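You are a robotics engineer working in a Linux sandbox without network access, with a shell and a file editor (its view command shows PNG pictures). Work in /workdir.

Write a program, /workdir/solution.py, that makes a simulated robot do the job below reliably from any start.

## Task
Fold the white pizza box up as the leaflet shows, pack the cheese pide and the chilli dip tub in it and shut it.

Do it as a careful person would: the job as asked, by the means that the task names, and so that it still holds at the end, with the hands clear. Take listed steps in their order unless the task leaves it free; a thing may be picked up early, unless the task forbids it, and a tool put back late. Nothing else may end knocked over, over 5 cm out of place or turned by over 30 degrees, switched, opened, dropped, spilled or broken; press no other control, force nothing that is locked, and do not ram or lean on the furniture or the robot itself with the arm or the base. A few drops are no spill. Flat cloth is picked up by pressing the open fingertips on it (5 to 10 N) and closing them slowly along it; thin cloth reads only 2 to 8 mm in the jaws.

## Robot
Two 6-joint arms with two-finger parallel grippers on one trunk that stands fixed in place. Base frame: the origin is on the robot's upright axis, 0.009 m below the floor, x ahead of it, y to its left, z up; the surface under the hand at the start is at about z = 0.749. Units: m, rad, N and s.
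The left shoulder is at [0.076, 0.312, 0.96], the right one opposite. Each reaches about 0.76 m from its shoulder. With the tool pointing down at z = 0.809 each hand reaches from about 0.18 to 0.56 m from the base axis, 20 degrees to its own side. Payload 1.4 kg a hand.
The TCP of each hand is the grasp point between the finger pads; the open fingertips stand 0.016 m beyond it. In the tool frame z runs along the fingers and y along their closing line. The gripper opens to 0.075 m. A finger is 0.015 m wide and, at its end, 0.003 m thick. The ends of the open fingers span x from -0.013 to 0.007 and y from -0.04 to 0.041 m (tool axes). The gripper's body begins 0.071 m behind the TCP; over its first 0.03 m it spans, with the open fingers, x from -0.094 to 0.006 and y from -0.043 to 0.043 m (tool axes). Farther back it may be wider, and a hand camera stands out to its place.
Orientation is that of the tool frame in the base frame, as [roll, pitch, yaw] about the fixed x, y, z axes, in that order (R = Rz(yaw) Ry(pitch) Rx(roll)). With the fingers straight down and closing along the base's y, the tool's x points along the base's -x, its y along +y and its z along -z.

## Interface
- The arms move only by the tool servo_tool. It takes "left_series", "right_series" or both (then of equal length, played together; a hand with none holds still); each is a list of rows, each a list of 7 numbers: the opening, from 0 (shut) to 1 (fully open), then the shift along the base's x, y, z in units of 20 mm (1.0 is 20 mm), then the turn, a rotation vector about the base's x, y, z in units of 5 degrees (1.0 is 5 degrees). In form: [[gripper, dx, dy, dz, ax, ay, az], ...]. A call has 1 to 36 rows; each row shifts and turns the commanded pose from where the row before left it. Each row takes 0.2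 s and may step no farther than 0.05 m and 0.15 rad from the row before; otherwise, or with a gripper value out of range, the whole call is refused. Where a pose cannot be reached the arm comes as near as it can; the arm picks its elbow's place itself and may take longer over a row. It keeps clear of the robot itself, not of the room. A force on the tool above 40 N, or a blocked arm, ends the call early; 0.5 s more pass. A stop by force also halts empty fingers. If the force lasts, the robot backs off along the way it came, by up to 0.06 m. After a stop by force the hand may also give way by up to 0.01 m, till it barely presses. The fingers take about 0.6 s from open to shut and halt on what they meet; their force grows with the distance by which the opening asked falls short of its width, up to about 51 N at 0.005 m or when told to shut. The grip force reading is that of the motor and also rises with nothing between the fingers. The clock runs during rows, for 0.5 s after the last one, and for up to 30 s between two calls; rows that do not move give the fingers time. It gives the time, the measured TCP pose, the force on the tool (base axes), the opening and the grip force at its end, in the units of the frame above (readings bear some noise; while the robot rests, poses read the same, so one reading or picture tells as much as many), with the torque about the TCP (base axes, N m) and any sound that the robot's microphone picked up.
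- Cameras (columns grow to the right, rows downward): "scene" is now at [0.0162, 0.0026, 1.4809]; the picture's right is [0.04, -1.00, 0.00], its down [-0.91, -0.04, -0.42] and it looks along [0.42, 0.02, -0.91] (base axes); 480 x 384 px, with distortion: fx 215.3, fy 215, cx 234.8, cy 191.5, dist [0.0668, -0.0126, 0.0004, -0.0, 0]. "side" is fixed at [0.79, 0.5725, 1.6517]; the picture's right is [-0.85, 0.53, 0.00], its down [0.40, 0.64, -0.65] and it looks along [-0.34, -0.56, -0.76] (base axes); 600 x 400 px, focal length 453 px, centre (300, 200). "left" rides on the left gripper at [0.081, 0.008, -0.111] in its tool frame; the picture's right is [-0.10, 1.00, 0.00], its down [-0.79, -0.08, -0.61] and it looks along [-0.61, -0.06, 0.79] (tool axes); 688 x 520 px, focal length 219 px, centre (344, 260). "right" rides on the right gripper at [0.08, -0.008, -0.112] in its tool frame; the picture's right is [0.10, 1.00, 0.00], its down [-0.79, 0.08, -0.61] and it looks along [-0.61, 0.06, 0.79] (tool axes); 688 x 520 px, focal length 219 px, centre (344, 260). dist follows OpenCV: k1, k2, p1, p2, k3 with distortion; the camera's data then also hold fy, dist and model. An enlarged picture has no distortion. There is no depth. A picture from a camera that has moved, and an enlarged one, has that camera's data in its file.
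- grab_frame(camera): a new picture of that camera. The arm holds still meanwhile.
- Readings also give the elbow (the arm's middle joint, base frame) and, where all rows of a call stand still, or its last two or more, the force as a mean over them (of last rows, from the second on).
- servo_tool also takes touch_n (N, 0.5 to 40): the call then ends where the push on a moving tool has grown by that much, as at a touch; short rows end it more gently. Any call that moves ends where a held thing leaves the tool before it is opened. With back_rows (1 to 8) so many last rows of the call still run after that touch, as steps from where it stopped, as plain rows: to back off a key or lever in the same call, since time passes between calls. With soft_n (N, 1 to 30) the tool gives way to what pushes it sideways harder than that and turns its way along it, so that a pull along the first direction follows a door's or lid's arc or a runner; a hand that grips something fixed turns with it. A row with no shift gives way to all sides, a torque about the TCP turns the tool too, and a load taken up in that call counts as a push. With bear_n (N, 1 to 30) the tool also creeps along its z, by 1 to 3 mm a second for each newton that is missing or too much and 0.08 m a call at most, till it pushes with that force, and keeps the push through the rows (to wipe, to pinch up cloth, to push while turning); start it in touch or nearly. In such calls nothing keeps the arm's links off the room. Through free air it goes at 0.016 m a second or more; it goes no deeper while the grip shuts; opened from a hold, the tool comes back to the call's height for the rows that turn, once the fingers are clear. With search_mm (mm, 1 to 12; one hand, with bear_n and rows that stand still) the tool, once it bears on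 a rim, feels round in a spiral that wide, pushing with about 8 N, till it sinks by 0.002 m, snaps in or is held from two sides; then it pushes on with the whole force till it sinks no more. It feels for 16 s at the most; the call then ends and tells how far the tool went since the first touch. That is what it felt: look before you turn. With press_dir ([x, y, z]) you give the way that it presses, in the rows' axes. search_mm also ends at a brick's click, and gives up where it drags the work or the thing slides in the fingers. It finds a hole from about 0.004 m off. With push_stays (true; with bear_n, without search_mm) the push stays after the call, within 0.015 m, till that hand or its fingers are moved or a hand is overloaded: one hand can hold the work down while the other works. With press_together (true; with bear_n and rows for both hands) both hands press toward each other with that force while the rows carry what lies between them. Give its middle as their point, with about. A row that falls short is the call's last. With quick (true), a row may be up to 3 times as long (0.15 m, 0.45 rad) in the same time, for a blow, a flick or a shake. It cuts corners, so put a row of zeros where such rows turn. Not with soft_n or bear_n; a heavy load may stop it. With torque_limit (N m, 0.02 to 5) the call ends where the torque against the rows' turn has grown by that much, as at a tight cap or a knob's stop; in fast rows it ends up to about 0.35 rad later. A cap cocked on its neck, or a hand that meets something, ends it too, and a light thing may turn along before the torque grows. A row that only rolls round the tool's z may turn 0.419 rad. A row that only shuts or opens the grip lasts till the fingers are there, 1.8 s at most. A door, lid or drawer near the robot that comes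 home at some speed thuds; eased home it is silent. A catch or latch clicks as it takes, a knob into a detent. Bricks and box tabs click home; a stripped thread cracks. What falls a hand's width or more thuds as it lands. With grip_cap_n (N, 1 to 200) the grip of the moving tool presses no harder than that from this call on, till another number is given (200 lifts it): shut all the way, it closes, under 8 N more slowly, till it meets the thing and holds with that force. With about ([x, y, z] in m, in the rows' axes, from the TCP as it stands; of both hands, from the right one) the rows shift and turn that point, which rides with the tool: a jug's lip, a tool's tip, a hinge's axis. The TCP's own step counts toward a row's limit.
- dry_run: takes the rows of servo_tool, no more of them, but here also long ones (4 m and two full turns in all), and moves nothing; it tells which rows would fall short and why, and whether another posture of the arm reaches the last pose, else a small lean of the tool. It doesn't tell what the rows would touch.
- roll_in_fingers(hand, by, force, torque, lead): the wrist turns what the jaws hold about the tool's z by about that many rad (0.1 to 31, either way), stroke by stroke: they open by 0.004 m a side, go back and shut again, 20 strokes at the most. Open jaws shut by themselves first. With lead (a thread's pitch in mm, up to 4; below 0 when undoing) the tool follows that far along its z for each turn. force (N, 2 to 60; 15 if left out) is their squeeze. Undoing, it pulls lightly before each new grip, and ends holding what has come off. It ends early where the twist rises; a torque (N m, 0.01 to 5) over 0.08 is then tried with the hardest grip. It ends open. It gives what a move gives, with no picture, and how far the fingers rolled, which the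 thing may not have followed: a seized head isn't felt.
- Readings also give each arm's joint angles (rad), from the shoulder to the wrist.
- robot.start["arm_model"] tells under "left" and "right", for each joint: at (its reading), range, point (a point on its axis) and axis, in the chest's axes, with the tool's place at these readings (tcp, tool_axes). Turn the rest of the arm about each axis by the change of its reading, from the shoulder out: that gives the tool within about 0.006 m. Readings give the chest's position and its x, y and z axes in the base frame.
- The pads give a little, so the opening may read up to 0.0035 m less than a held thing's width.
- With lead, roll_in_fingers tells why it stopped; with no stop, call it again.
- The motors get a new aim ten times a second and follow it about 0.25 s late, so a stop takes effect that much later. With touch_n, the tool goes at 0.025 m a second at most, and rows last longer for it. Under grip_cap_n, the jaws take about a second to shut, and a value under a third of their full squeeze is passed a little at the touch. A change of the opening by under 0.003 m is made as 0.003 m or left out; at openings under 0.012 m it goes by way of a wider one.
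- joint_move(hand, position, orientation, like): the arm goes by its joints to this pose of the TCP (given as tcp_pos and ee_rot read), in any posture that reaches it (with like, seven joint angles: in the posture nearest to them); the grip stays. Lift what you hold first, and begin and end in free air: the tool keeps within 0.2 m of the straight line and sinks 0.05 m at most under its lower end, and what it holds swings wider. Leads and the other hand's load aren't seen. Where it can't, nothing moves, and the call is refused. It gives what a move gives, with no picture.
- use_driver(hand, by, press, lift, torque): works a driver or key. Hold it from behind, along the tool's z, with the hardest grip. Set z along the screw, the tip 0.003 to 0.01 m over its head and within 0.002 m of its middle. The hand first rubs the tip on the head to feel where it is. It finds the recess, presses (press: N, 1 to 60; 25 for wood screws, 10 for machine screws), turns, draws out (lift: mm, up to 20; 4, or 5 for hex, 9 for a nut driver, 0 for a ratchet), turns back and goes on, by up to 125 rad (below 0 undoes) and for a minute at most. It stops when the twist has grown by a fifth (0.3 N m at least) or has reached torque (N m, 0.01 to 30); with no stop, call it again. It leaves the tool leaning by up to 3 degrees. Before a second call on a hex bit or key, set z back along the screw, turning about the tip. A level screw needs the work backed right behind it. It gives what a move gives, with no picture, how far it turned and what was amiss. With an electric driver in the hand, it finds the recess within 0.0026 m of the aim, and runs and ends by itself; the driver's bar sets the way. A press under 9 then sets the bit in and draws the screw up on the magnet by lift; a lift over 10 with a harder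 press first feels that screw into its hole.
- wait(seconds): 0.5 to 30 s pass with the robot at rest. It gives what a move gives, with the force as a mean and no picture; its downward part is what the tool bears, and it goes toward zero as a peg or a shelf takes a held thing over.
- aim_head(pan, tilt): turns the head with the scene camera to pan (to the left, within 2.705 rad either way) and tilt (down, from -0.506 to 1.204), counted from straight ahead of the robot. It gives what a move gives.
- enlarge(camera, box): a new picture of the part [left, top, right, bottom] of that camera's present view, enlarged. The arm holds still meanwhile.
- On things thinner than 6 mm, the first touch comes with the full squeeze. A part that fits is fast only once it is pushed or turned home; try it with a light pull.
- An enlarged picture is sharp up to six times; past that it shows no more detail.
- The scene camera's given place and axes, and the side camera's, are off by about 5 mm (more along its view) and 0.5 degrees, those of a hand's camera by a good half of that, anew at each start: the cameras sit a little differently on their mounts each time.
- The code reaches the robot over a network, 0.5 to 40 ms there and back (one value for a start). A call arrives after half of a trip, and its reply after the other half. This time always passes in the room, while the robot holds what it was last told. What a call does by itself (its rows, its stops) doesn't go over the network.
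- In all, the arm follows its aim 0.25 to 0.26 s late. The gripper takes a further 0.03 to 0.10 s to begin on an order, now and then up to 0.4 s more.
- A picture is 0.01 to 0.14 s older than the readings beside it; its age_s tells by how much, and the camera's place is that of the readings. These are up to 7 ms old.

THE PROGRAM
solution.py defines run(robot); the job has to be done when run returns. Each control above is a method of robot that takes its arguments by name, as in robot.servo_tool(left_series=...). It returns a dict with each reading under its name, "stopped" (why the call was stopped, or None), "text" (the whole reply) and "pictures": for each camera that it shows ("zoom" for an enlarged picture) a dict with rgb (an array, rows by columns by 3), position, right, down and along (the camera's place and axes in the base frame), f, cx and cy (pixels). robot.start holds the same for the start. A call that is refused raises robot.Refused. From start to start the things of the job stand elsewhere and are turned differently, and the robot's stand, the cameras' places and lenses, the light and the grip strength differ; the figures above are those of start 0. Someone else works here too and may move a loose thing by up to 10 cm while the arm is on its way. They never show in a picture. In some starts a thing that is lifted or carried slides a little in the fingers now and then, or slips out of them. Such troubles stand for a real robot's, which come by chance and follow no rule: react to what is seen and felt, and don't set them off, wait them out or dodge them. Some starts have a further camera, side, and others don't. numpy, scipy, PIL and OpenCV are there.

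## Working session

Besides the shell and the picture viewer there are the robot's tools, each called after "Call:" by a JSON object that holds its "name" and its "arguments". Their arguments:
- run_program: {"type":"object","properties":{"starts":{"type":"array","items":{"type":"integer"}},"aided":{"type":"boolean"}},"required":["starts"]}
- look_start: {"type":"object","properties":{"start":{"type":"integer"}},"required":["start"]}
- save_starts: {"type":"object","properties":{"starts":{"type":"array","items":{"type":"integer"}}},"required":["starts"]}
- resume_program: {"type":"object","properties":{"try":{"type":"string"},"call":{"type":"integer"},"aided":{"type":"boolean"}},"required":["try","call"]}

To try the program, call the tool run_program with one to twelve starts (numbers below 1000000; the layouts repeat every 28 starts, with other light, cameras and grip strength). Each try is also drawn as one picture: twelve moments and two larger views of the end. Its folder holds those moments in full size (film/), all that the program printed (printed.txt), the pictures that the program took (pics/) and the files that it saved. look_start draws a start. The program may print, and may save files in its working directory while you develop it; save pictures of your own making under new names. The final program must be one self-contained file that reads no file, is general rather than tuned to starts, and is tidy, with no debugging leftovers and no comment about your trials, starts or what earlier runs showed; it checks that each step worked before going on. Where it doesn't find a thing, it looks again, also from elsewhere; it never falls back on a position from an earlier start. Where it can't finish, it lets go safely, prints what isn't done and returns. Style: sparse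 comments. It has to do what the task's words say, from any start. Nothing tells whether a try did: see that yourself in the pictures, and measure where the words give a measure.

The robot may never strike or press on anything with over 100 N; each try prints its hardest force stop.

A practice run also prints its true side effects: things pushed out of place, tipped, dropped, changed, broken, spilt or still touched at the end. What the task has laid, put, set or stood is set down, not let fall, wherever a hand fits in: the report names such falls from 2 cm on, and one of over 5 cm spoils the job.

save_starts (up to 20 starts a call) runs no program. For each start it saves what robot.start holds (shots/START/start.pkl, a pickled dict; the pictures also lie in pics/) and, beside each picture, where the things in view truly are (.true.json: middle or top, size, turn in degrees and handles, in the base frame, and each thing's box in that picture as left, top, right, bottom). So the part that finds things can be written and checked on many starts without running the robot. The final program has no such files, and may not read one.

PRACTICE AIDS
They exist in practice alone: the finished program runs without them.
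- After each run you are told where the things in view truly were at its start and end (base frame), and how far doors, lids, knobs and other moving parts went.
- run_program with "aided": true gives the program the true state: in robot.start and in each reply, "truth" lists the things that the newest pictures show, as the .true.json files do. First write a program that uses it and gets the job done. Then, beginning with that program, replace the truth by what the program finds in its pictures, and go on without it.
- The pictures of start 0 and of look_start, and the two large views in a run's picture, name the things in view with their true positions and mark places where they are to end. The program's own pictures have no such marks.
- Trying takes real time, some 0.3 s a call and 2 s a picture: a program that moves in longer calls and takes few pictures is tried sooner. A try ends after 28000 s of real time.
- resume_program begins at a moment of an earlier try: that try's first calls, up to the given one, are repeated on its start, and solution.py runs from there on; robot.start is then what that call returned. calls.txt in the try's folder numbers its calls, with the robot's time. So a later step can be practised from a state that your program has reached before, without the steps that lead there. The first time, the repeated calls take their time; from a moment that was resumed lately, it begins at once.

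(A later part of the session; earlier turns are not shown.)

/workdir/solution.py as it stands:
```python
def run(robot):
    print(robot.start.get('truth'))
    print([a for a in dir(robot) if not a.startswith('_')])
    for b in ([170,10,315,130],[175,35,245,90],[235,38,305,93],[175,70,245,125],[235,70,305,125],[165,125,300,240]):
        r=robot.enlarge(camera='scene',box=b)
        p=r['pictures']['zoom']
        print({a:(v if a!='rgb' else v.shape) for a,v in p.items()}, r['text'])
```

```bash
cd /workdir; ls -R runs | head -40; cat runs/003_start4/calls.txt; cat > tools/mont.py <<'E'
import sys,numpy as np
from PIL import Image,ImageDraw
# usage: mont.py out cols scale files...
out,cols,scale=sys.argv[1],int(sys.argv[2]),float(sys.argv[3])
ims=[Image.open(f).convert('RGB') for f in sys.argv[4:]]
ims=[i.resize((int(i.width*scale),int(i.height*scale)),Image.LANCZOS) for i in ims]
w=max(i.width for i in ims);h=max(i.height for i in ims)
rows=(len(ims)+cols-1)//cols
M=Image.new('RGB',(w*cols,h*rows))
for k,(i,f) in enumerate(zip(ims,sys.argv[4:])):
    ImageDraw.Draw(i).text((3,3),f.split('/')[-1],fill=(255,255,0))
    M.paste(i,((k%cols)*w,(k//cols)*h))
M.save(out)
E
python3 tools/mont.py pics/a.png 3 1.3 runs/003_start4/pics/*zoom.png
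```

```text
runs:
003_start4

runs/003_start4:
calls.txt
film
film.png
pics
printed.txt
solution.py

runs/003_start4/film:
00_0s.png
01_0s.png
02_0s.png
03_0s.png
04_0s.png
05_0s.png
06_0s.png
07_0s.png
08_0s.png
09_0s.png
10_0s.png
11_0s.png

runs/003_start4/pics:
000_left.json
000_left.png
000_right.json
000_right.png
000_scene.json
000_scene.png
000_side.json
000_side.png
001_zoom.json
001_zoom.png
002_zoom.json
002_zoom.png
003_zoom.json
003_zoom.png
1 0.0 s enlarge
2 0.1 s enlarge
3 0.1 s enlarge
4 0.1 s enlarge
5 0.1 s enlarge
6 0.1 s enlarge
```

View /workdir/pics/a.png

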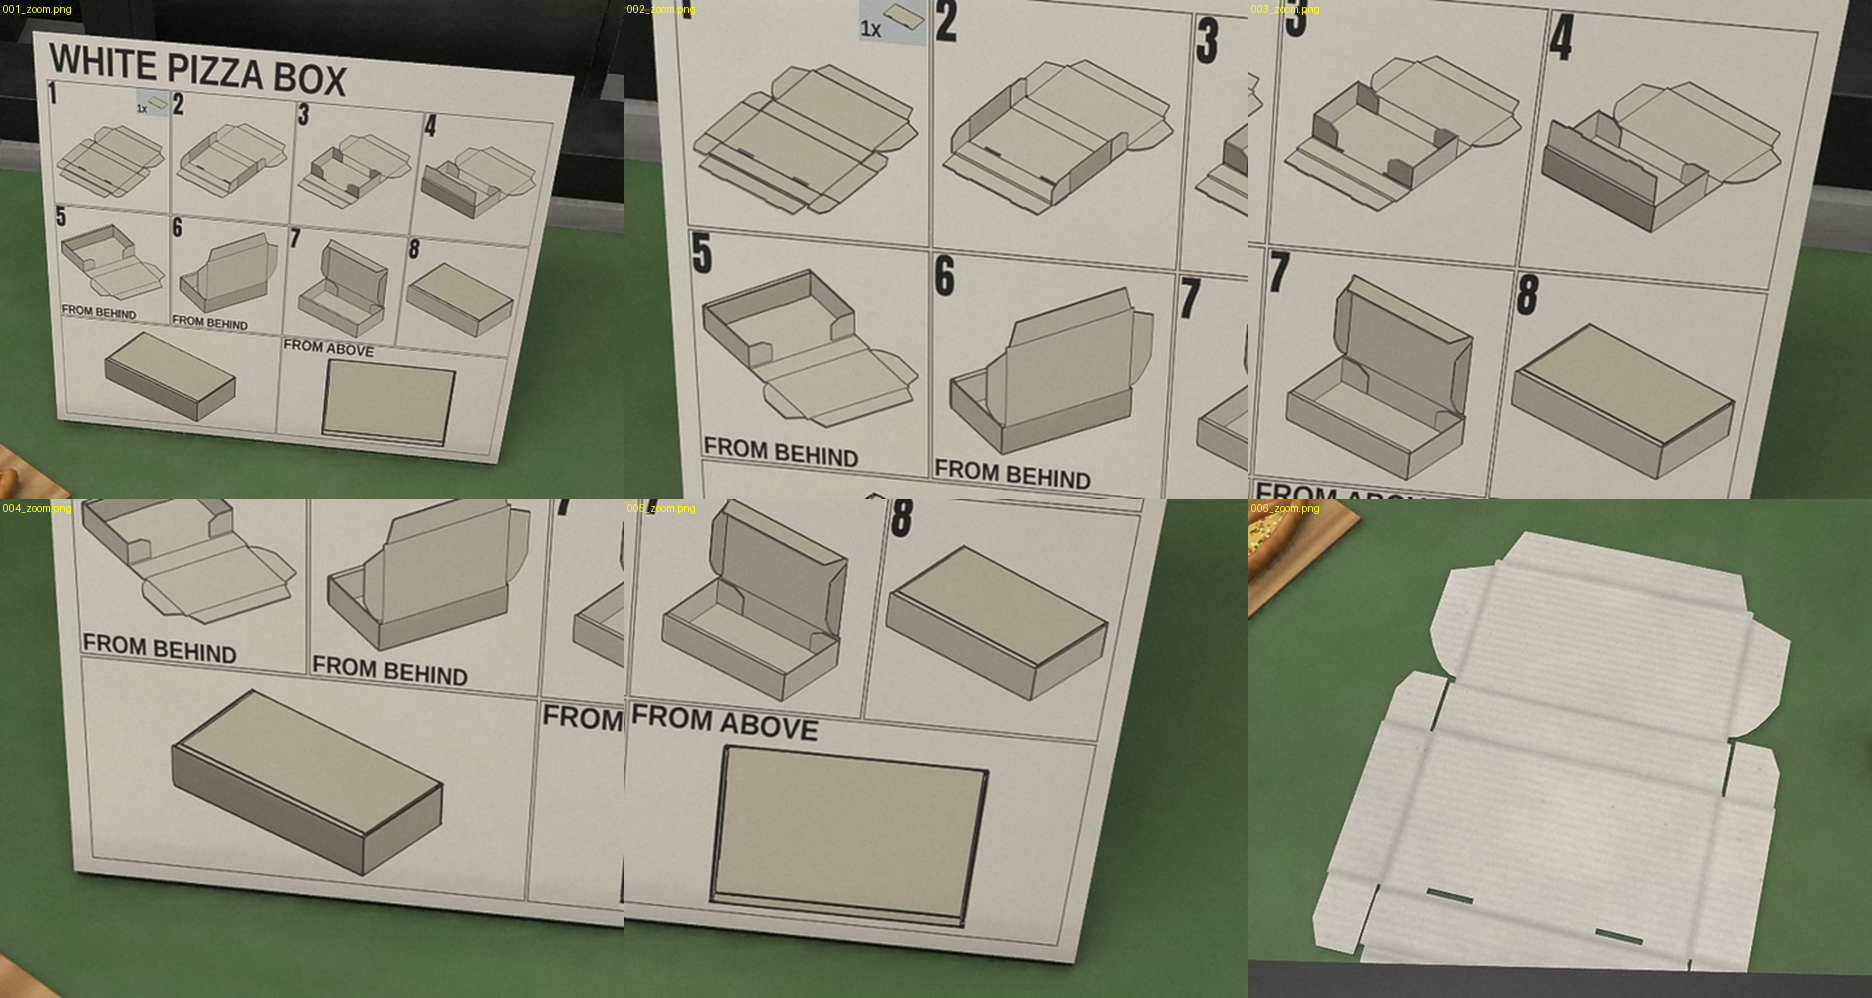

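```bash
cd /workdir; cat > tools/geom.py <<'E'
import json,glob,pickle,numpy as np,collections
np.set_printoptions(precision=4,suppress=True)
A=collections.defaultdict(lambda:collections.defaultdict(list))
for s in range(28):
    T={}
    for f in glob.glob(f'shots/{s}/pics/*.true.json'):
        for t in json.load(open(f))['things']: T[t['name']]=t
    b=T['white pizza box'];c=np.array(b['centre']);y=np.radians(b['yaw'])
    R=np.array([[np.cos(y),-np.sin(y),0],[np.sin(y),np.cos(y),0],[0,0,1]])
    for n,t in T.items():
        if 'white' not in n: continue
        for k in('centre','pivot','top'):
            if k in t: A[n][k].append((np.array(t[k])-c)@R)
        if 'handles' in t: A[n]['h'].append((np.array(t['handles'][0])-c)@R)
        if 'axis' in t: A[n]['axis'].append(np.array(t['axis'])@R)
        if 'now' in t: A[n]['now'].append([t['now']])
        if 'shut_open' in t: A[n]['so'].append(t['shut_open'])
for n in A:
    print(n,{k:(np.mean(v,0),len(v)) for k,v in A[n].items()})
E
python3 tools/geom.py; python3 -c "import mujoco" ; pip list 2>/dev/null; which gcc g++ cc; python3 --version
```

```text
white pizza box {'centre': (array([0., 0., 0.]), 28)}
white pizza box inside {'top': (array([-0.0001,  0.0017,  0.0016]), 28)}
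white pizza box right side {'centre': (array([0.1442, 0.0002, 0.    ]), 25), 'pivot': (array([0.1215, 0.0001, 0.    ]), 25), 'axis': (array([ 0.0005, -1.0005,  0.    ]), 25), 'now': (array([0.]), 25), 'so': (array([90.,  0.]), 25)}
white pizza box right back ear {'centre': (array([0.1439, 0.0935, 0.    ]), 23), 'pivot': (array([0.1445, 0.0682, 0.    ]), 23), 'h': (array([0.1396, 0.1126, 0.    ]), 23), 'axis': (array([ 1.0003, -0.0007,  0.    ]), 23), 'now': (array([0.]), 23), 'so': (array([90.,  0.]), 23)}
white pizza box right front ear {'centre': (array([ 0.1442, -0.0967,  0.    ]), 21), 'pivot': (array([ 0.1447, -0.0681,  0.    ]), 21), 'h': (array([ 0.1398, -0.1189,  0.    ]), 21), 'axis': (array([-1.0007, -0.0007,  0.    ]), 21), 'now': (array([0.]), 21), 'so': (array([90.,  0.]), 21)}
white pizza box back wall {'centre': (array([-0.0002,  0.0942,  0.    ]), 24), 'pivot': (array([-0.0002,  0.0717,  0.    ]), 24), 'axis': (array([1.0003, 0.0005, 0.    ]), 24), 'now': (array([0.]), 24), 'so': (array([90.,  0.]), 24)}
white pizza box front wall {'centre': (array([-0.    , -0.0943,  0.    ]), 24), 'pivot': (array([-0.0001, -0.0716,  0.    ]), 24), 'axis': (array([-1.0003, -0.0005,  0.    ]), 24), 'now': (array([0.]), 24), 'so': (array([90.,  0.]), 24)}
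white pizza box right lid wing {'centre': (array([0.134, 0.186, 0.   ]), 19), 'pivot': (array([0.1169, 0.1832, 0.    ]), 19), 'h': (array([0.146 , 0.1962, 0.    ]), 19), 'axis': (array([-0.001 , -0.9997,  0.    ]), 19), 'now': (array([0.]), 19), 'so': (array([90.,  0.]), 19)}
white pizza box wall top {'centre': (array([-0.0001, -0.1202,  0.    ]), 23), 'pivot': (array([-0.    , -0.1166,  0.    ]), 23), 'axis': (array([-1.0007, -0.0005,  0.    ]), 23), 'now': (array([0.]), 23), 'so': (array([90.,  0.]), 23)}
white pizza box lid {'centre': (array([-0.0003,  0.1833,  0.    ]), 16), 'pivot': (array([-0.0003,  0.1165,  0.    ]), 16), 'axis': (array([1.0004, 0.001 , 0.    ]), 16), 'now': (array([0.]), 16), 'so': (array([90.,  0.]), 16)}
white pizza box inner wall {'centre': (array([-0.0001, -0.1453,  0.    ]), 22), 'pivot': (array([-0.    , -0.1234,  0.    ]), 22), 'h': (array([-0.    , -0.1597,  0.    ]), 22), 'axis': (array([-1.0007, -0.0001,  0.    ]), 22), 'now': (array([0.]), 22), 'so': (array([90.,  0.]), 22)}
white pizza box left side {'centre': (array([-0.1442, -0.0002,  0.    ]), 24), 'pivot': (array([-0.1216, -0.0003,  0.    ]), 24), 'axis': (array([0.0001, 1.0004, 0.    ]), 24), 'now': (array([0.]), 24), 'so': (array([90.,  0.]), 24)}
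white pizza box left back ear {'centre': (array([-0.1442,  0.0936,  0.    ]), 19), 'pivot': (array([-0.1449,  0.068 ,  0.    ]), 19), 'h': (array([-0.1351,  0.1125,  0.    ]), 19), 'axis': (array([1.0001, 0.0012, 0.    ]), 19), 'now': (array([0.]), 19), 'so': (array([90.,  0.]), 19)}
white pizza box left front ear {'centre': (array([-0.144, -0.097,  0.   ]), 24), 'pivot': (array([-0.1448, -0.0684,  0.    ]), 24), 'h': (array([-0.1348, -0.1192,  0.    ]), 24), 'axis': (array([-1.0004, -0.0003,  0.    ]), 24), 'now': (array([0.]), 24), 'so': (array([90.,  0.]), 24)}
white pizza box lid flap {'centre': (array([-0.0006,  0.2679,  0.    ]), 6), 'pivot': (array([-0.0005,  0.2495,  0.    ]), 6), 'h': (array([-0.0008,  0.2784,  0.    ]), 6), 'axis': (array([1.    , 0.0022, 0.    ]), 6), 'now': (array([0.]), 6), 'so': (array([90.,  0.]), 6)}
white pizza box left lid wing {'centre': (array([-0.1347,  0.1857,  0.    ]), 11), 'pivot': (array([-0.1177,  0.183 ,  0.    ]), 11), 'h': (array([-0.1467,  0.1958,  0.    ]), 11), 'axis': (array([-0.0028,  1.0009,  0.    ]), 11), 'now': (array([0.]), 11), 'so': (array([90.,  0.]), 11)}
Python 3.13.15which: no gcc in (/usr/local/sbin:/usr/local/bin:/usr/sbin:/usr/bin:/sbin:/bin)
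which: no g++ in (/usr/local/sbin:/usr/local/bin:/usr/sbin:/usr/bin:/sbin:/bin)
which: no cc in (/usr/local/sbin:/usr/local/bin:/usr/sbin:/usr/bin:/sbin:/bin)
```

View /workdir/runs/003_start4/film.png

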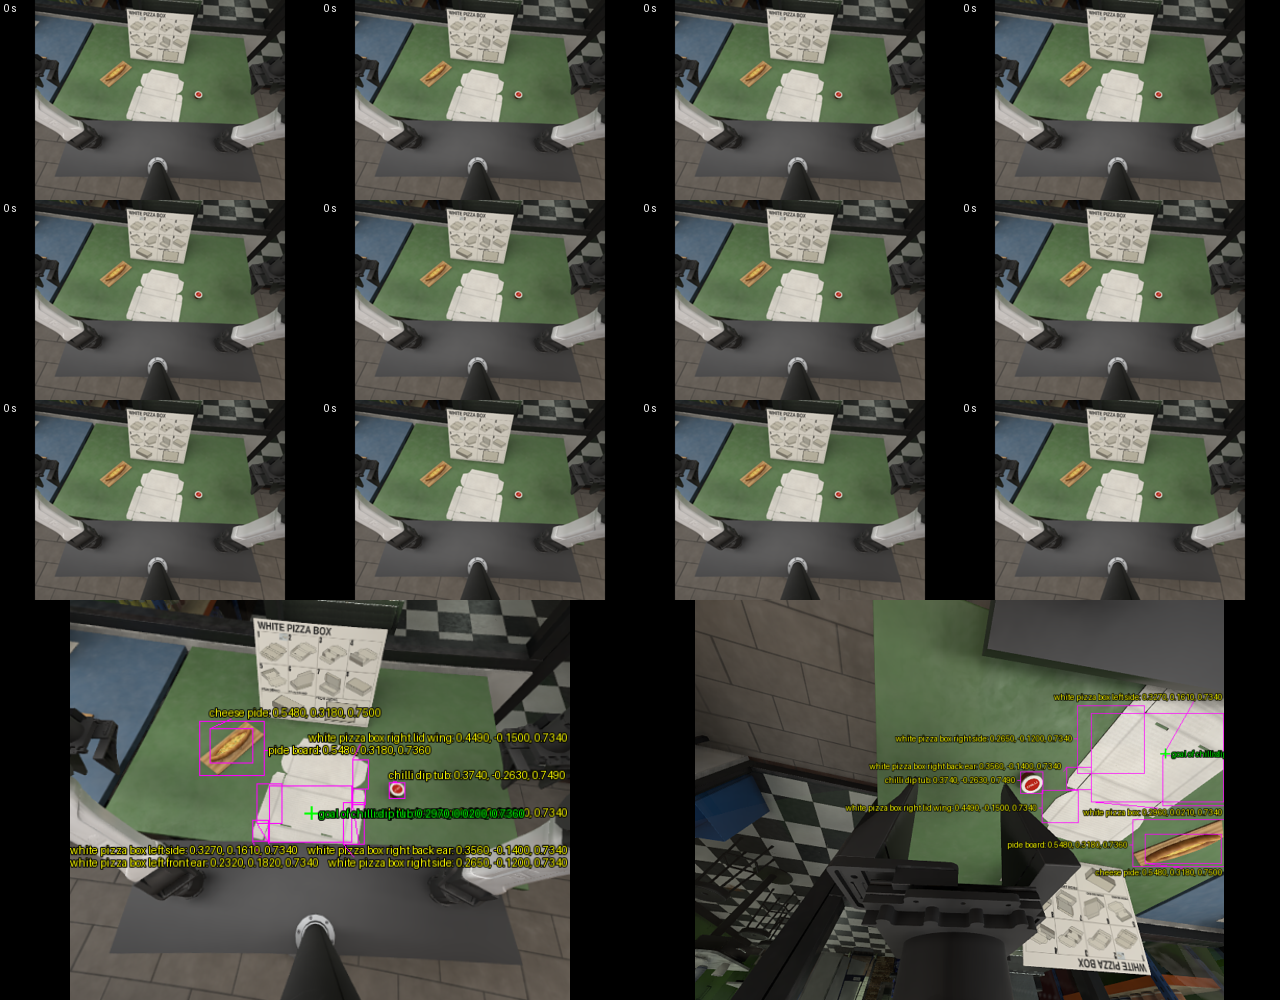

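```bash
cd /workdir; mkdir -p exp; cat > exp/base0.py <<'E'
import json, pickle, time
import numpy as np, cv2
from scipy.spatial.transform import Rotation as Rot
np.set_printoptions(precision=4,suppress=True,linewidth=160)
def pose(r,h): return np.array(r[h+'_tcp_pos']),Rot.from_euler('xyz',r[h+'_ee_rot']).as_matrix()
def proj(p,P):
    d=np.atleast_2d(P)-p['position'];z=d@p['along'];x=d@p['right']/z;y=d@p['down']/z
    if 'dist' in p:
        k=p['dist'];r2=x*x+y*y;s=1+k[0]*r2+k[1]*r2*r2+k[4]*r2**3
        x,y=x*s+2*k[2]*x*y+k[3]*(r2+2*x*x),y*s+k[2]*(r2+2*y*y)+2*k[3]*x*y
    return np.c_[p['cx']+p['f']*x,p['cy']+p.get('fy',p['f'])*y]
def zoom(robot,cam,P,half):
    p=robot.start['pictures'][cam];u,v=proj(p,P)[0];s=half*p['f']/np.linalg.norm(P-p['position'])
    return robot.enlarge(camera=cam,box=[int(u-s*1.25),int(v-s),int(u+s*1.25),int(v+s)])
E
cat exp/base0.py - > solution.py <<'E'
def run(robot):
    r=robot.start
    t=time.time()
    r=robot.servo_tool(left_series=[[1,0.4,-1.5,0,0,0,0]]*10)
    print(time.time()-t,r['text'],list(r),list(r['pictures']))
    for i in range(3):
        r=robot.servo_tool(left_series=[[1,0,0,0,0,0,0]]*2)
        print(r['time_s'],r['left_tcp_pos'],r['left_ee_rot'],r['left_ft_force'])
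    for i in range(8):
        r=robot.servo_tool(left_series=[[1,0.05,0,0,0,0,0]])
        print(r['time_s'],r['left_tcp_pos'],r['left_ee_rot'],r['left_ft_force'])
    for i in range(8):
        r=robot.servo_tool(left_series=[[1,-0.1,0,0,0,0,0]])
        print(r['time_s'],r['left_tcp_pos'],r['left_ee_rot'],r['left_ft_force'])
    r=robot.servo_tool(left_series=[[1,0,0,0,0,0,1.0]]*4)
    for k in range(3):
        P=pose(r,'left')[0]
        zoom(robot,'side',P+[0,0,0.06],0.11)
        zoom(robot,'scene',P+[0,0,0.06],0.11)
        r=robot.servo_tool(left_series=[[[1,0,0][k],0,0,0,0,0,-1.0]]*9)
    print(robot.dry_run(left_series=[[1,30,0,0,0,0,0]]))
    print(robot.wait(seconds=1)['text'])
E
cat > tools/rect.py <<'E'
import json,numpy as np,cv2
p=json.load(open('runs/003_start4/pics/006_zoom.json'));im=cv2.imread('runs/003_start4/pics/006_zoom.png')
p={k:np.array(v) for k,v in p.items()}
exec(open('exp/base0.py').read())
c=np.array([0.296,0.021,0.7355]);y=np.radians(-102.4)
R=np.array([[np.cos(y),-np.sin(y),0],[np.sin(y),np.cos(y),0],[0,0,1]])
X,Y=np.meshgrid(np.arange(-.2,.2,.0005),np.arange(.32,-.2,-.0005))
uv=proj(p,np.c_[X.ravel(),Y.ravel(),0*X.ravel()]@R.T+c).astype(np.float32)
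o=cv2.remap(im,uv[:,0].reshape(X.shape),uv[:,1].reshape(X.shape),cv2.INTER_CUBIC)
cv2.imwrite('pics/a.png',o)
E
python3 tools/rect.py
```

```text
(no output)
```

Call:
{"name": "run_program", "arguments": {"starts": [4], "aided": true}}

```text
start 4: the program ran to its end; ended at 27 s after 32 calls; force stops 0; side effects: none; picture: runs/004_start4/film.png
truly, at the start (base frame, m): white pizza box middle [0.296, 0.021, 0.734], turned -102.0 degrees; cheese pide middle [0.548, 0.318, 0.75], turned -40.0 degrees; white pizza box inside top [0.297, 0.02, 0.736], turned -102.0 degrees; chilli dip tub middle [0.374, -0.263, 0.749], turned 135.0 degrees; pide board middle [0.548, 0.318, 0.736], turned -128.0 degrees; white pizza box right back ear middle [0.356, -0.14, 0.734], turned to 0.0 degrees (shut 90.0, open 0.0); white pizza box right side middle [0.265, -0.12, 0.734], turned to 0.0 degrees (shut 90.0, open 0.0); white pizza box left front ear middle [0.232, 0.182, 0.734], turned to 0.0 degrees (shut 90.0, open 0.0); white pizza box left side middle [0.327, 0.161, 0.734], turned to 0.0 degrees (shut 90.0, open 0.0); white pizza box right lid wing middle [0.449, -0.15, 0.734], turned to 0.0 degrees (shut 90.0, open 0.0)
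truly, at the end (base frame, m): white pizza box middle [0.296, 0.021, 0.734], turned -102.0 degrees; cheese pide middle [0.548, 0.318, 0.75], turned -40.0 degrees; white pizza box inside top [0.297, 0.02, 0.736], turned -102.0 degrees; chilli dip tub middle [0.374, -0.263, 0.749], turned 135.0 degrees; white pizza box left side middle [0.327, 0.161, 0.734], turned to 0.0 degrees (shut 90.0, open 0.0); white pizza box left back ear middle [0.418, 0.141, 0.734], turned to 0.0 degrees (shut 90.0, open 0.0); white pizza box left front ear middle [0.232, 0.182, 0.734], turned to 0.0 degrees (shut 90.0, open 0.0); pide board middle [0.548, 0.318, 0.736], turned -128.0 degrees; white pizza box left lid wing middle [0.507, 0.111, 0.734], turned to 0.0 degrees (shut 90.0, open 0.0); white pizza box back wall middle [0.388, 0.0, 0.734], turned to -0.0 degrees (shut 90.0, open 0.0); white pizza box front wall middle [0.204, 0.041, 0.734], turned to -0.0 degrees (shut 90.0, open 0.0); white pizza box lid middle [0.475, -0.019, 0.734], turned to -0.0 degrees (shut 90.0, open 0.0); white pizza box wall top middle [0.178, 0.047, 0.734], turned to -0.0 degrees (shut 90.0, open 0.0); white pizza box inner wall middle [0.154, 0.052, 0.734], turned to -0.0 degrees (shut 90.0, open 0.0); white pizza box lid flap middle [0.557, -0.037, 0.734], turned to 0.0 degrees (shut 90.0, open 0.0); white pizza box right back ear middle [0.356, -0.14, 0.734], turned to 0.0 degrees (shut 90.0, open 0.0)
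truly, parts that move: white pizza box right back ear turns from 90 (shut) to 0 (open) degrees: 0 at the start, 0 to 0 on the way, 0 at the end; white pizza box right side turns from 90 (shut) to 0 (open) degrees: 0 at the start, 0 to 0 on the way, 0 at the end; white pizza box left front ear turns from 90 (shut) to 0 (open) degrees: 0 at the start, 0 to 0 on the way, 0 at the end; white pizza box left side turns from 90 (shut) to 0 (open) degrees: 0 at the start, 0 to 0 on the way, 0 at the end; white pizza box right lid wing turns from 90 (shut) to 0 (open) degrees: 0 at the start, 0 to 0 on the way, 0 at the end; white pizza box left back ear turns from 90 (shut) to 0 (open) degrees: 0 at the start, 0 to 0 on the way, 0 at the end; white pizza box left lid wing turns from 90 (shut) to 0 (open) degrees: 0 at the start, 0 to 0 on the way, 0 at the end; white pizza box back wall turns from 90 (shut) to 0 (open) degrees: -0 at the start, -0 to -0 on the way, -0 at the end
3, 0.739]}, {'name': 'white pizza box left lid wing', 'centre': [0.507, 0.111, 0.734], 'handles': [[0.519, 0.121, 0.734]], 'moves': 'turns', 'axis': [0.98, -0.22, 0.0], 'pivot': [0.5, 0.095, 0.734], 'now': 0.0, 'shut_open': [90.0, 0.0]}, {'name': 'white pizza box back wall', 'centre': [0.388, 0.0, 0.734], 'moves': 'turns', 'axis': [-0.22, -0.98, 0.0], 'pivot': [0.366, 0.005, 0.734], 'now': -0.0, 'shut_open': [90.0, 0.0]}, {'name': 'white pizza box front wall', 'centre': [0.204, 0.041, 0.734], 'moves': 'turns', 'axis': [0.22, 0.98, 0.0], 'pivot': [0.226, 0.036, 0.734], 'now': -0.0, 'shut_open': [90.0, 0.0]}, {'name': 'white pizza box lid', 'centre': [0.475, -0.019, 0.734], 'moves': 'turns', 'axis': [-0.22, -0.98, 0.0], 'pivot': [0.41, -0.005, 0.734], 'now': -0.0, 'shut_open': [90.0, 0.0]}, {'name': 'white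 pizza box wall top', 'centre': [0.178, 0.047, 0.734], 'moves': 'turns', 'axis': [0.22, 0.98, 0.0], 'pivot': [0.182, 0.046, 0.734], 'now': -0.0, 'shut_open': [90.0, 0.0]}, {'name': 'white pizza box inner wall', 'centre': [0.154, 0.052, 0.734], 'handles': [[0.14, 0.055, 0.734]], 'moves': 'turns', 'axis': [0.22, 0.98, 0.0], 'pivot': [0.175, 0.047, 0.734], 'now': -0.0, 'shut_open': [90.0, 0.0]}, {'name': 'white pizza box lid flap', 'centre': [0.557, -0.037, 0.734], 'handles': [[0.568, -0.04, 0.734]], 'moves': 'turns', 'axis': [-0.22, -0.98, 0.0], 'pivot': [0.539, -0.033, 0.734], 'now': 0.0, 'shut_open': [90.0, 0.0]}, {'name': 'white pizza box right back ear', 'centre': [0.356, -0.14, 0.734], 'handles': [[0.376, -0.14, 0.734]], 'moves': 'turns', 'axis': [-0.22, -0.98, 0.0], 'pivot': [0.331, -0.135, 0.734], 'now': 0.0, 'shut_open': [90.0, 0.0]}], 'pictures': {}}
time_s: 26.8
left_tcp_pos: [0.3841, 0.2439, 0.9447]
left_ee_rot: [3.129, -0.002, 1.141]
left_ft_force: [0.5, -0.6, 0.3]
left_mean force: [-0.13, 0.1, -0.21]
left_wrist_torque: [-0.03, 0.02, 0.02]
left_finger_gap: 0.0
left_finger_force: 42.8
left_joint angles: [0.305, 0.182, 0.0, 1.766, 1.18, 1.573, -1.696]
left_elbow: [0.1249, 0.2801, 1.22]
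right_tcp_pos: [0.2733, -0.4521, 1.0017]
right_ee_rot: [-3.126, -0.002, 3.142]
right_ft_force: [0.6, 0.1, 0.6]
right_mean force: [0.07, -0.12, 0.09]
right_wrist_torque: [0.02, 0.0, 0.03]
right_finger_gap: 0.0751
right_finger_force: 0.1
right_joint angles: [-0.527, 0.099, 0.0, 1.635, 1.4, 1.585, -0.527]
right_elbow: [0.1001, -0.3231, 1.2231]
chest position: [0.0, -0.0, 0.96]
chest axes: [[1.0, 0.0, 0.0], [0.0, 1.0, 0.0], [0.0, 0.0, 1.0]]
head pan, tilt: [0.021, 1.154]
```

```bash
cd /workdir; cut -c1-700 runs/004_start4/printed.txt | head -42; python3 tools/mont.py pics/b.png 3 1 runs/004_start4/pics/*zoom.png; ls runs/004_start4/pics | grep png | tr '\n' ' '
```

```text
1.620267391204834 time_s: 2.8
left_tcp_pos: [0.3927, 0.2418, 0.9461]
left_ee_rot: [3.138, 0.005, -3.142]
left_ft_force: [3.5, -0.3, 1.7]
left_wrist_torque: [-0.04, 0.05, -0.02]
left_finger_gap: 0.0751
left_finger_force: 0.0
left_joint angles: [0.155, 0.422, 0.0, 1.445, 1.269, 1.576, 0.155]
left_elbow: [0.1869, 0.28, 1.2011]
right_tcp_pos: [0.2732, -0.4522, 1.0017]
right_ee_rot: [-3.126, -0.002, 3.142]
right_ft_force: [-0.8, 0.9, 0.8]
right_wrist_torque: [-0.03, 0.03, 0.0]
right_finger_gap: 0.0751
right_finger_force: 0.0
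right_joint angles: [-0.527, 0.099, 0.0, 1.635, 1.4, 1.585, -0.527]
right_elbow: [0.1001, -0.3231, 1.2231]
left joints allow a turn about the tool's z of: [2.269, -1.92]
chest position: [0.0, -0.0, 0.96]
chest axes: [[1.0, 0.0, 0.0], [0.0, 1.0, 0.0], [0.0, 0.0, 1.0]]
head pan, tilt: [0.021, 1.154] ['stopped', 'text', 'time_s', 'left_tcp_pos', 'left_ee_rot', 'left_ft_force', 'left_wrist_torque', 'left_finger_gap', 'left_finger_force', 'left_joint angles', 'left_elbow', 'right_tcp_pos', 'right_ee_rot', 'right_ft_force', 'right_wrist_torque', 'right_finger_gap', 'right_finger_force', 'right_joint angles', 'right_elbow', "left joints allow a turn about the tool's z of", 'chest position', 'chest axes', 'head pan, tilt', 'truth', 'pictures'] []
3.7 [0.3925, 0.2418, 0.9459] [3.136, 0.003, -3.142] [-0.6, 0.2, 0.2]
4.6 [0.3925, 0.2418, 0.9459] [3.136, 0.003, -3.142] [-0.7, -0.1, -0.4]
5.5 [0.3925, 0.2418, 0.9459] [3.136, 0.003, -3.142] [0.3, 1.1, -0.3]
6.2 [0.3927, 0.2427, 0.946] [3.136, 0.0, -3.14] [-4.0, 0.6, -1.7]
6.9 [0.3936, 0.2426, 0.9463] [3.136, 0.0, -3.14] [-3.5, 0.9, -1.8]
7.6 [0.3947, 0.2428, 0.9457] [3.136, 0.0, -3.14] [-4.2, 0.7, -1.4]
8.3 [0.3963, 0.2419, 0.9465] [3.136, 0.002, -3.14] [-1.7, 0.4, -0.6]
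9.1 [0.3974, 0.2421, 0.9462] [3.136, 0.0, -3.14] [-3.9, 1.3, -1.6]
9.8 [0.3975, 0.2413, 0.9464] [3.136, -0.001, 3.141] [-5.3, 0.8, -1.5]
10.5 [0.399, 0.2418, 0.946] [3.136, 0.0, -3.14] [-1.6, 0.3, -0.6]
11.2 [0.4, 0.2417, 0.9467] [3.136, 0.002, -3.14] [-2.1, 0.7, -0.5]
11.9 [0.399, 0.2419, 0.9457] [3.136, -0.001, -3.14] [0.5, -0.1, 1.0]
12.6 [0.3966, 0.2417, 0.9439] [3.134, -0.01, -3.141] [1.7, 0.0, 1.1]
13.3 [0.3947, 0.2417, 0.9448] [3.134, -0.009, -3.141] [2.9, -1.0, 0.6]
14.1 [0.392, 0.2417, 0.9457] [3.134, -0.009, 3.14] [4.6, -0.8, 1.2]
14.8 [0.3901, 0.2421, 0.9454] [3.134, -0.01, -3.141] [1.7, -0.1, 0.6]
15.5 [0.3883, 0.2425, 0.9455] [3.134, -0.01, -3.141] [0.8, -0.3, 1.2]
16.2 [0.3865, 0.2429, 0.9449] [3.134, -0.01, -3.141] [1.8, 0.5, 0.4]
16.9 [0.3847, 0.2426, 0.945] [3.134, -0.009, 3.14] [5.9, -0.1, 1.1]
{'stopped': None, 'text': 'left hand would fall short: row 1 (row 1: joint 4 at its end (1 is at the shoulder); short by 0.441 m and 0.0 rad; no clear posture reaches the last pose from here)', 'left hand would fall short': 'row 1 (row 1: joint 4 at its end (1 is at the shoulder); short by 0.441 m and 0.0 rad; no clear posture reaches the last pose from here)', 'truth': [{'name': 'white pizza box', 'centre': [0.296, 0.021, 0.734], 'size': [0.243, 0.143, 0.003], 'yaw': -102.0, 'tilt': 0, 'foot_top_z': [0.733, 0.736]}, {'name': 'cheese pide', 'centre': [0.548, 0.318, 0.75], 'size': [0.19, 0.054, 0.022], 'yaw': -40.0, 'tilt': 0, 'foot_top_z': [0.739, 0.761]}, {'name': 'white pizza box inside', 
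time_s: 26.8
000_left.png 000_right.png 000_scene.png 000_side.png 025_zoom.png 026_zoom.png 028_zoom.png 029_zoom.png 032_zoom.png 033_zoom.png 
```

View /workdir/pics/b.png

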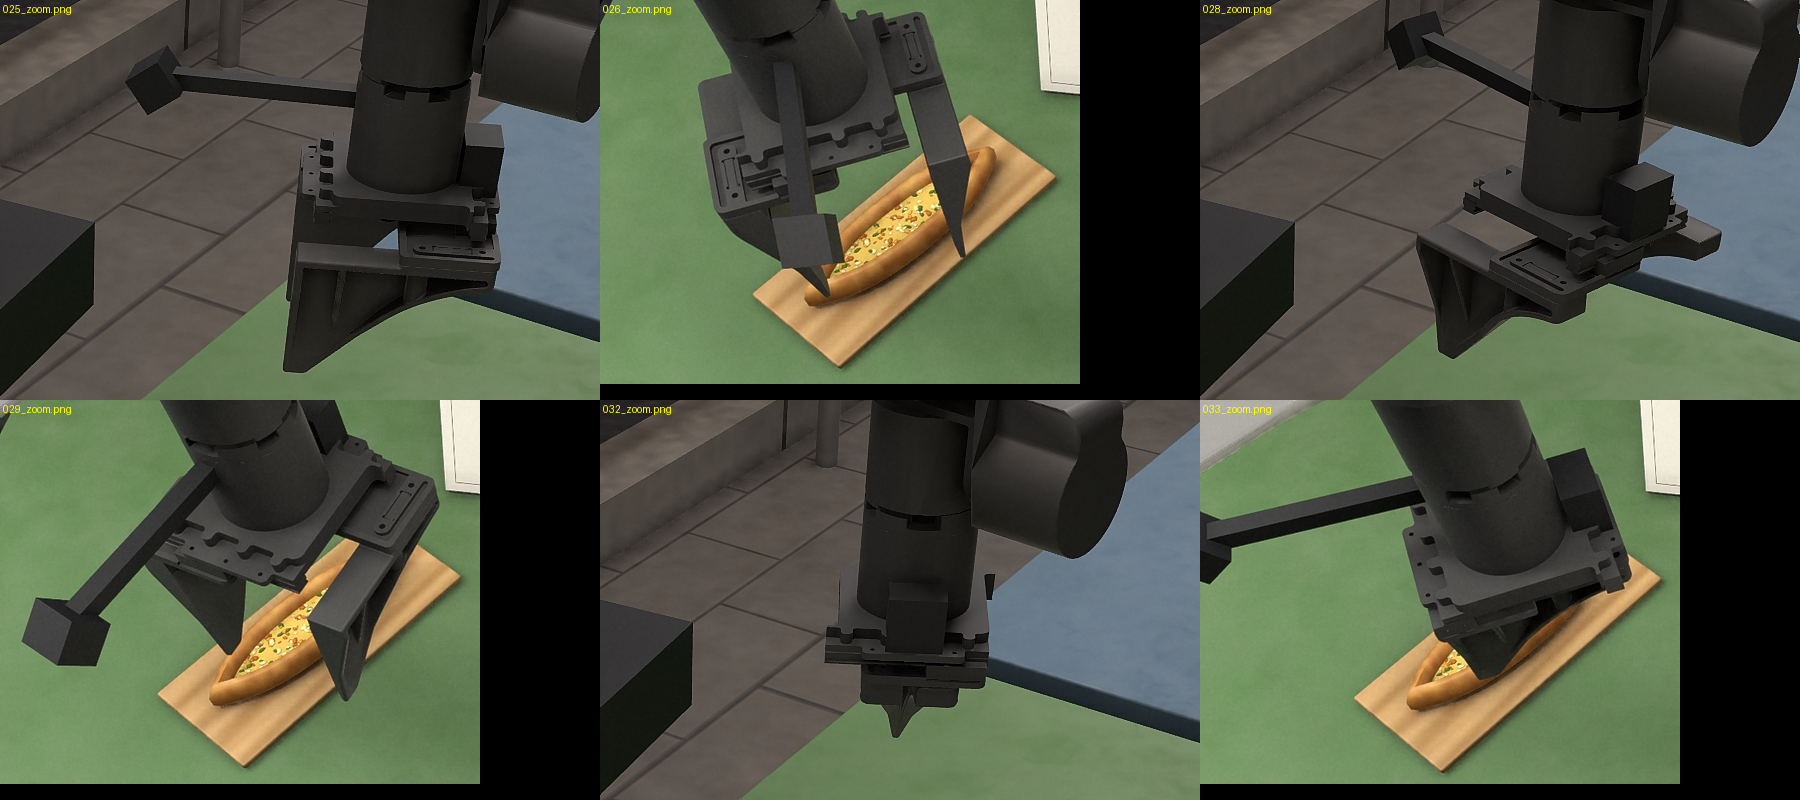

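View /workdir/pics/a.png

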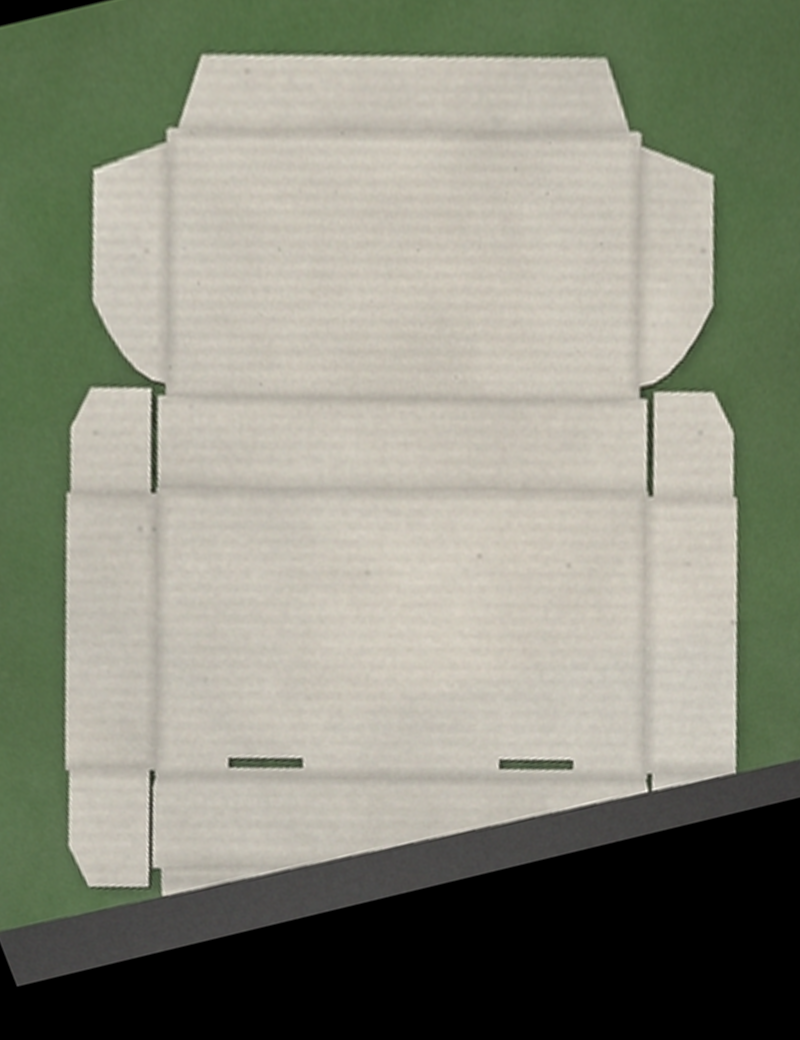

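```bash
cd /workdir; cat > exp/base1.py <<'E'
LOG=open('log.txt','w')
def log(*a):
    print(*a,file=LOG,flush=True)
def rz(a): return Rot.from_rotvec([0,0,a]).as_matrix()
def rv(v): return Rot.from_rotvec(v).as_matrix()
DOWN=np.diag([-1.,1,-1]); D=np.radians
SHORT={'right side':'RS','left side':'LS','right front ear':'RF','left front ear':'LF','right back ear':'RB','left back ear':'LB','front wall':'FW','wall top':'WT','inner wall':'IW','back wall':'BW','lid':'LID','right lid wing':'RW','left lid wing':'LW','lid flap':'FL'}
class Bot:
    def __init__(s,robot):
        s.robot=robot;s.r=robot.start;s.cmd={};s.g={}
        for h in('left','right'):
            s.cmd[h]=pose(s.r,h);s.g[h]=min(1,max(0,s.r[h+'_finger_gap']/0.075))
    def sync(s,h): s.cmd[h]=pose(s.r,h)
    def rows(s,h,way,v,w):
        p,R=s.cmd[h];g=s.g[h];out=[]
        for q in way:
            p1=p if q[0] is None else np.array(q[0]);R1=R if len(q)<2 or q[1] is None else q[1];g1=g if len(q)<3 else q[2]
            a=Rot.from_matrix(R1@R.T).as_rotvec()
            n=max(1,int(np.ceil(np.linalg.norm(p1-p)/(v*.2))),int(np.ceil(np.linalg.norm(a)/(w*.2))))
            for i in range(n): out.append([float(g+(g1-g)*(i+1)/n),*map(float,(p1-p)/n/.02),*map(float,a/n/D(5))])
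            p,R,g=p1,R1,g1
        s.cmd[h]=(p,R);s.g[h]=g
        return out
    def go(s,v=.15,w=.6,left=None,right=None,**kw):
        S={h:s.rows(h,x,v,w) for h,x in(('left',left),('right',right)) if x}
        n=max(map(len,S.values()))
        for h in S: S[h]+=[[s.g[h],0,0,0,0,0,0]]*(n-len(S[h]))
        for i in range(0,n,36):
            s.r=s.robot.servo_tool(**{h+'_series':x[i:i+36] for h,x in S.items()},**kw)
            extra=[l for l in s.r['text'].split('\n') if not l.startswith(('left_','right_','chest','head','time_s','left joints allow','right joints allow'))]
            if extra: log('   !!',extra)
            if s.r['stopped']:
                for h in S: s.sync(h)
                return False
        return True
    def truth(s,look=True):
        T={}
        for c in(('side','scene') if look else ()):
            T.update({t['name']:t for t in s.robot.grab_frame(camera=c)['truth']})
        if not look: T={t['name']:t for t in s.r['truth']}
        return T
    def ang(s,look=False):
        T=s.truth(look);b=T.get('white pizza box',{})
        return ' '.join(f"{SHORT[n[16:]]}={t['now']:.0f}" for n,t in T.items() if 'now' in t and abs(t['now'])>.5)+f" box {b.get('centre')} {b.get('yaw')} {b.get('tilt')}"
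    def frame(s):
        b=s.truth()['white pizza box'];s.c=np.array(b['centre'])-[0,0,.0015];s.B=rz(D(b['yaw']))
    def W(s,x,y,z): return s.c+s.B@[x,y,z]
    def st(s,h,tag=''):
        p,R=pose(s.r,h)
        log(tag,s.r['time_s'],h,'tip',np.round(1000*(p+R[:,2]*.016-s.c)@s.B,1),'err',np.round(1000*(p-s.cmd[h][0])@s.B,1),'F',np.round(np.array(s.r[h+'_ft_force'])@s.B,1),'gap',s.r[h+'_finger_gap'],s.ang())
def tip(P,R,off=(0,0,.016)): return P-R@np.array(off)
E
cat exp/base0.py exp/base1.py - > solution.py <<'E'
def run(robot):
    b=Bot(robot);b.frame()
    R0=b.B@rz(D(90))@DOWN
    Rr=rv(b.B[:,1]*D(25))@R0
    off=(0,-.0375,.016)
    b.go(left=[(tip(b.W(-.07,0,.04),R0),R0,0)],right=[(tip(b.W(.185,0,.04),Rr,off),Rr,1)])
    b.truth();b.st('left');b.st('right')
    for i in range(18):
        b.go(left=[(b.cmd['left'][0]-[0,0,.003],)],right=[(b.cmd['right'][0]-[0,0,.003 if i<16 else 0],)]);b.st('left','d');b.st('right','d')
    zoom(robot,'side',b.W(.16,0,.02),.07);robot.grab_frame(camera='right')
    b.go(right=[(b.cmd['right'][0]+[0,0,.03],)])
    b.go(right=[(b.cmd['right'][0]-[0,0,.04],)],v=.015,touch_n=4);b.st('right','touch')
    for i in range(12):
        b.go(right=[(b.cmd['right'][0]-b.B[:,0]*.002,)]);b.st('right','in')
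    zoom(robot,'side',b.W(.16,0,.02),.07);robot.grab_frame(camera='right')
    p0=b.cmd['right'][0]
    for a in range(10,91,10):
        b.go(right=[(p0+b.B@[.042*(np.cos(D(a))-1),0,.04*np.sin(D(a))],)],v=.03);b.st('right',f'arc{a}')
    zoom(robot,'side',b.W(.16,0,.02),.07);robot.grab_frame(camera='right')
    b.go(right=[(b.cmd['right'][0]+[0,0,.06],)]);b.st('right','free')
    for i in range(4):
        b.r=robot.wait(seconds=2**i);b.st('right','w')
E
```

```text
(no output)
```

Call:
{"name": "run_program", "arguments": {"starts": [13], "aided": true}}

```text
start 13: the program ran to its end; ended at 54 s after 57 calls; force stops 0; side effects: none; picture: runs/005_start13/film.png
truly, at the start (base frame, m): white pizza box middle [0.422, 0.026, 0.735], turned -95.0 degrees; cheese pide middle [0.441, 0.345, 0.751], turned 36.0 degrees; white pizza box inside top [0.423, 0.026, 0.737], turned -95.0 degrees; chilli dip tub middle [0.448, -0.213, 0.75], turned -39.0 degrees; white pizza box right front ear middle [0.312, -0.109, 0.735], turned to -0.0 degrees (shut 90.0, open 0.0); white pizza box left front ear middle [0.338, 0.178, 0.735], turned to -0.0 degrees (shut 90.0, open 0.0); white pizza box left side middle [0.435, 0.17, 0.735], turned to 0.0 degrees (shut 90.0, open 0.0); white pizza box right side middle [0.408, -0.118, 0.735], turned to 0.0 degrees (shut 90.0, open 0.0); white pizza box front wall middle [0.328, 0.035, 0.735], turned to -0.0 degrees (shut 90.0, open 0.0); white pizza box wall top middle [0.302, 0.037, 0.735], turned to -0.0 degrees (shut 90.0, open 0.0); white pizza box inner wall middle [0.277, 0.039, 0.735], turned to -0.0 degrees (shut 90.0, open 0.0); white pizza box left back ear middle [0.528, 0.161, 0.735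], turned to 0.0 degrees (shut 90.0, open 0.0); white pizza box right back ear middle [0.502, -0.126, 0.735], turned to 0.0 degrees (shut 90.0, open 0.0); pide board middle [0.441, 0.345, 0.737], turned -52.0 degrees; white pizza box back wall middle [0.515, 0.018, 0.735], turned to -0.0 degrees (shut 90.0, open 0.0); white pizza box left lid wing middle [0.619, 0.143, 0.735], turned to 0.0 degrees (shut 90.0, open 0.0)
truly, at the end (base frame, m): white pizza box middle [0.422, 0.026, 0.735], turned -95.0 degrees; cheese pide middle [0.441, 0.345, 0.751], turned 36.0 degrees; white pizza box inside top [0.423, 0.026, 0.737], turned -95.0 degrees; chilli dip tub middle [0.448, -0.213, 0.75], turned -39.0 degrees; white pizza box left side middle [0.435, 0.17, 0.735], turned to 0.0 degrees (shut 90.0, open 0.0); white pizza box front wall middle [0.328, 0.035, 0.735], turned to 0.0 degrees (shut 90.0, open 0.0); white pizza box back wall middle [0.515, 0.017, 0.735], turned to -0.0 degrees (shut 90.0, open 0.0); white pizza box left back ear middle [0.528, 0.161, 0.735], turned to 0.0 degrees (shut 90.0, open 0.0); white pizza box left front ear middle [0.338, 0.178, 0.735], turned to 0.0 degrees (shut 90.0, open 0.0); white pizza box wall top middle [0.302, 0.037, 0.735], turned to -0.0 degrees (shut 90.0, open 0.0); white pizza box right side middle [0.408, -0.118, 0.735], turned to 0.0 degrees (shut 90.0, open 0.0); white pizza box inner wall middle [0.277, 0.039, 0.735], turned to -0.0 degrees (shut 90.0, open 0.0); white pizza box right front ear middle [0.312, -0.109, 0.735], turned to 0.0 degrees (shut 90.0, open 0.0); white pizza box right back ear middle [0.502, -0.126, 0.735], turned to 0.0 degrees (shut 90.0, open 0.0); white pizza box lid middle [0.604,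 0.009, 0.735], turned to 0.0 degrees (shut 90.0, open 0.0); white pizza box left lid wing middle [0.619, 0.143, 0.735], turned to 0.0 degrees (shut 90.0, open 0.0)
truly, parts that move: white pizza box right front ear turns from 90 (shut) to 0 (open) degrees: -0 at the start, -0 to -0 on the way, 0 at the end; white pizza box left front ear turns from 90 (shut) to 0 (open) degrees: -0 at the start, -0 to -0 on the way, 0 at the end; white pizza box left side turns from 90 (shut) to 0 (open) degrees: 0 at the start, 0 to 0 on the way, 0 at the end; white pizza box right side turns from 90 (shut) to 0 (open) degrees: 0 at the start, 0 to 0 on the way, 0 at the end; white pizza box front wall turns from 90 (shut) to 0 (open) degrees: -0 at the start, -0 to -0 on the way, 0 at the end; white pizza box wall top turns from 90 (shut) to 0 (open) degrees: -0 at the start, -0 to -0 on the way, -0 at the end; white pizza box inner wall turns from 90 (shut) to 0 (open) degrees: -0 at the start, -0 to -0 on the way, -0 at the end; white pizza box left back ear turns from 90 (shut) to 0 (open) degrees: 0 at the start, 0 to 0 on the way, 0 at the end
```

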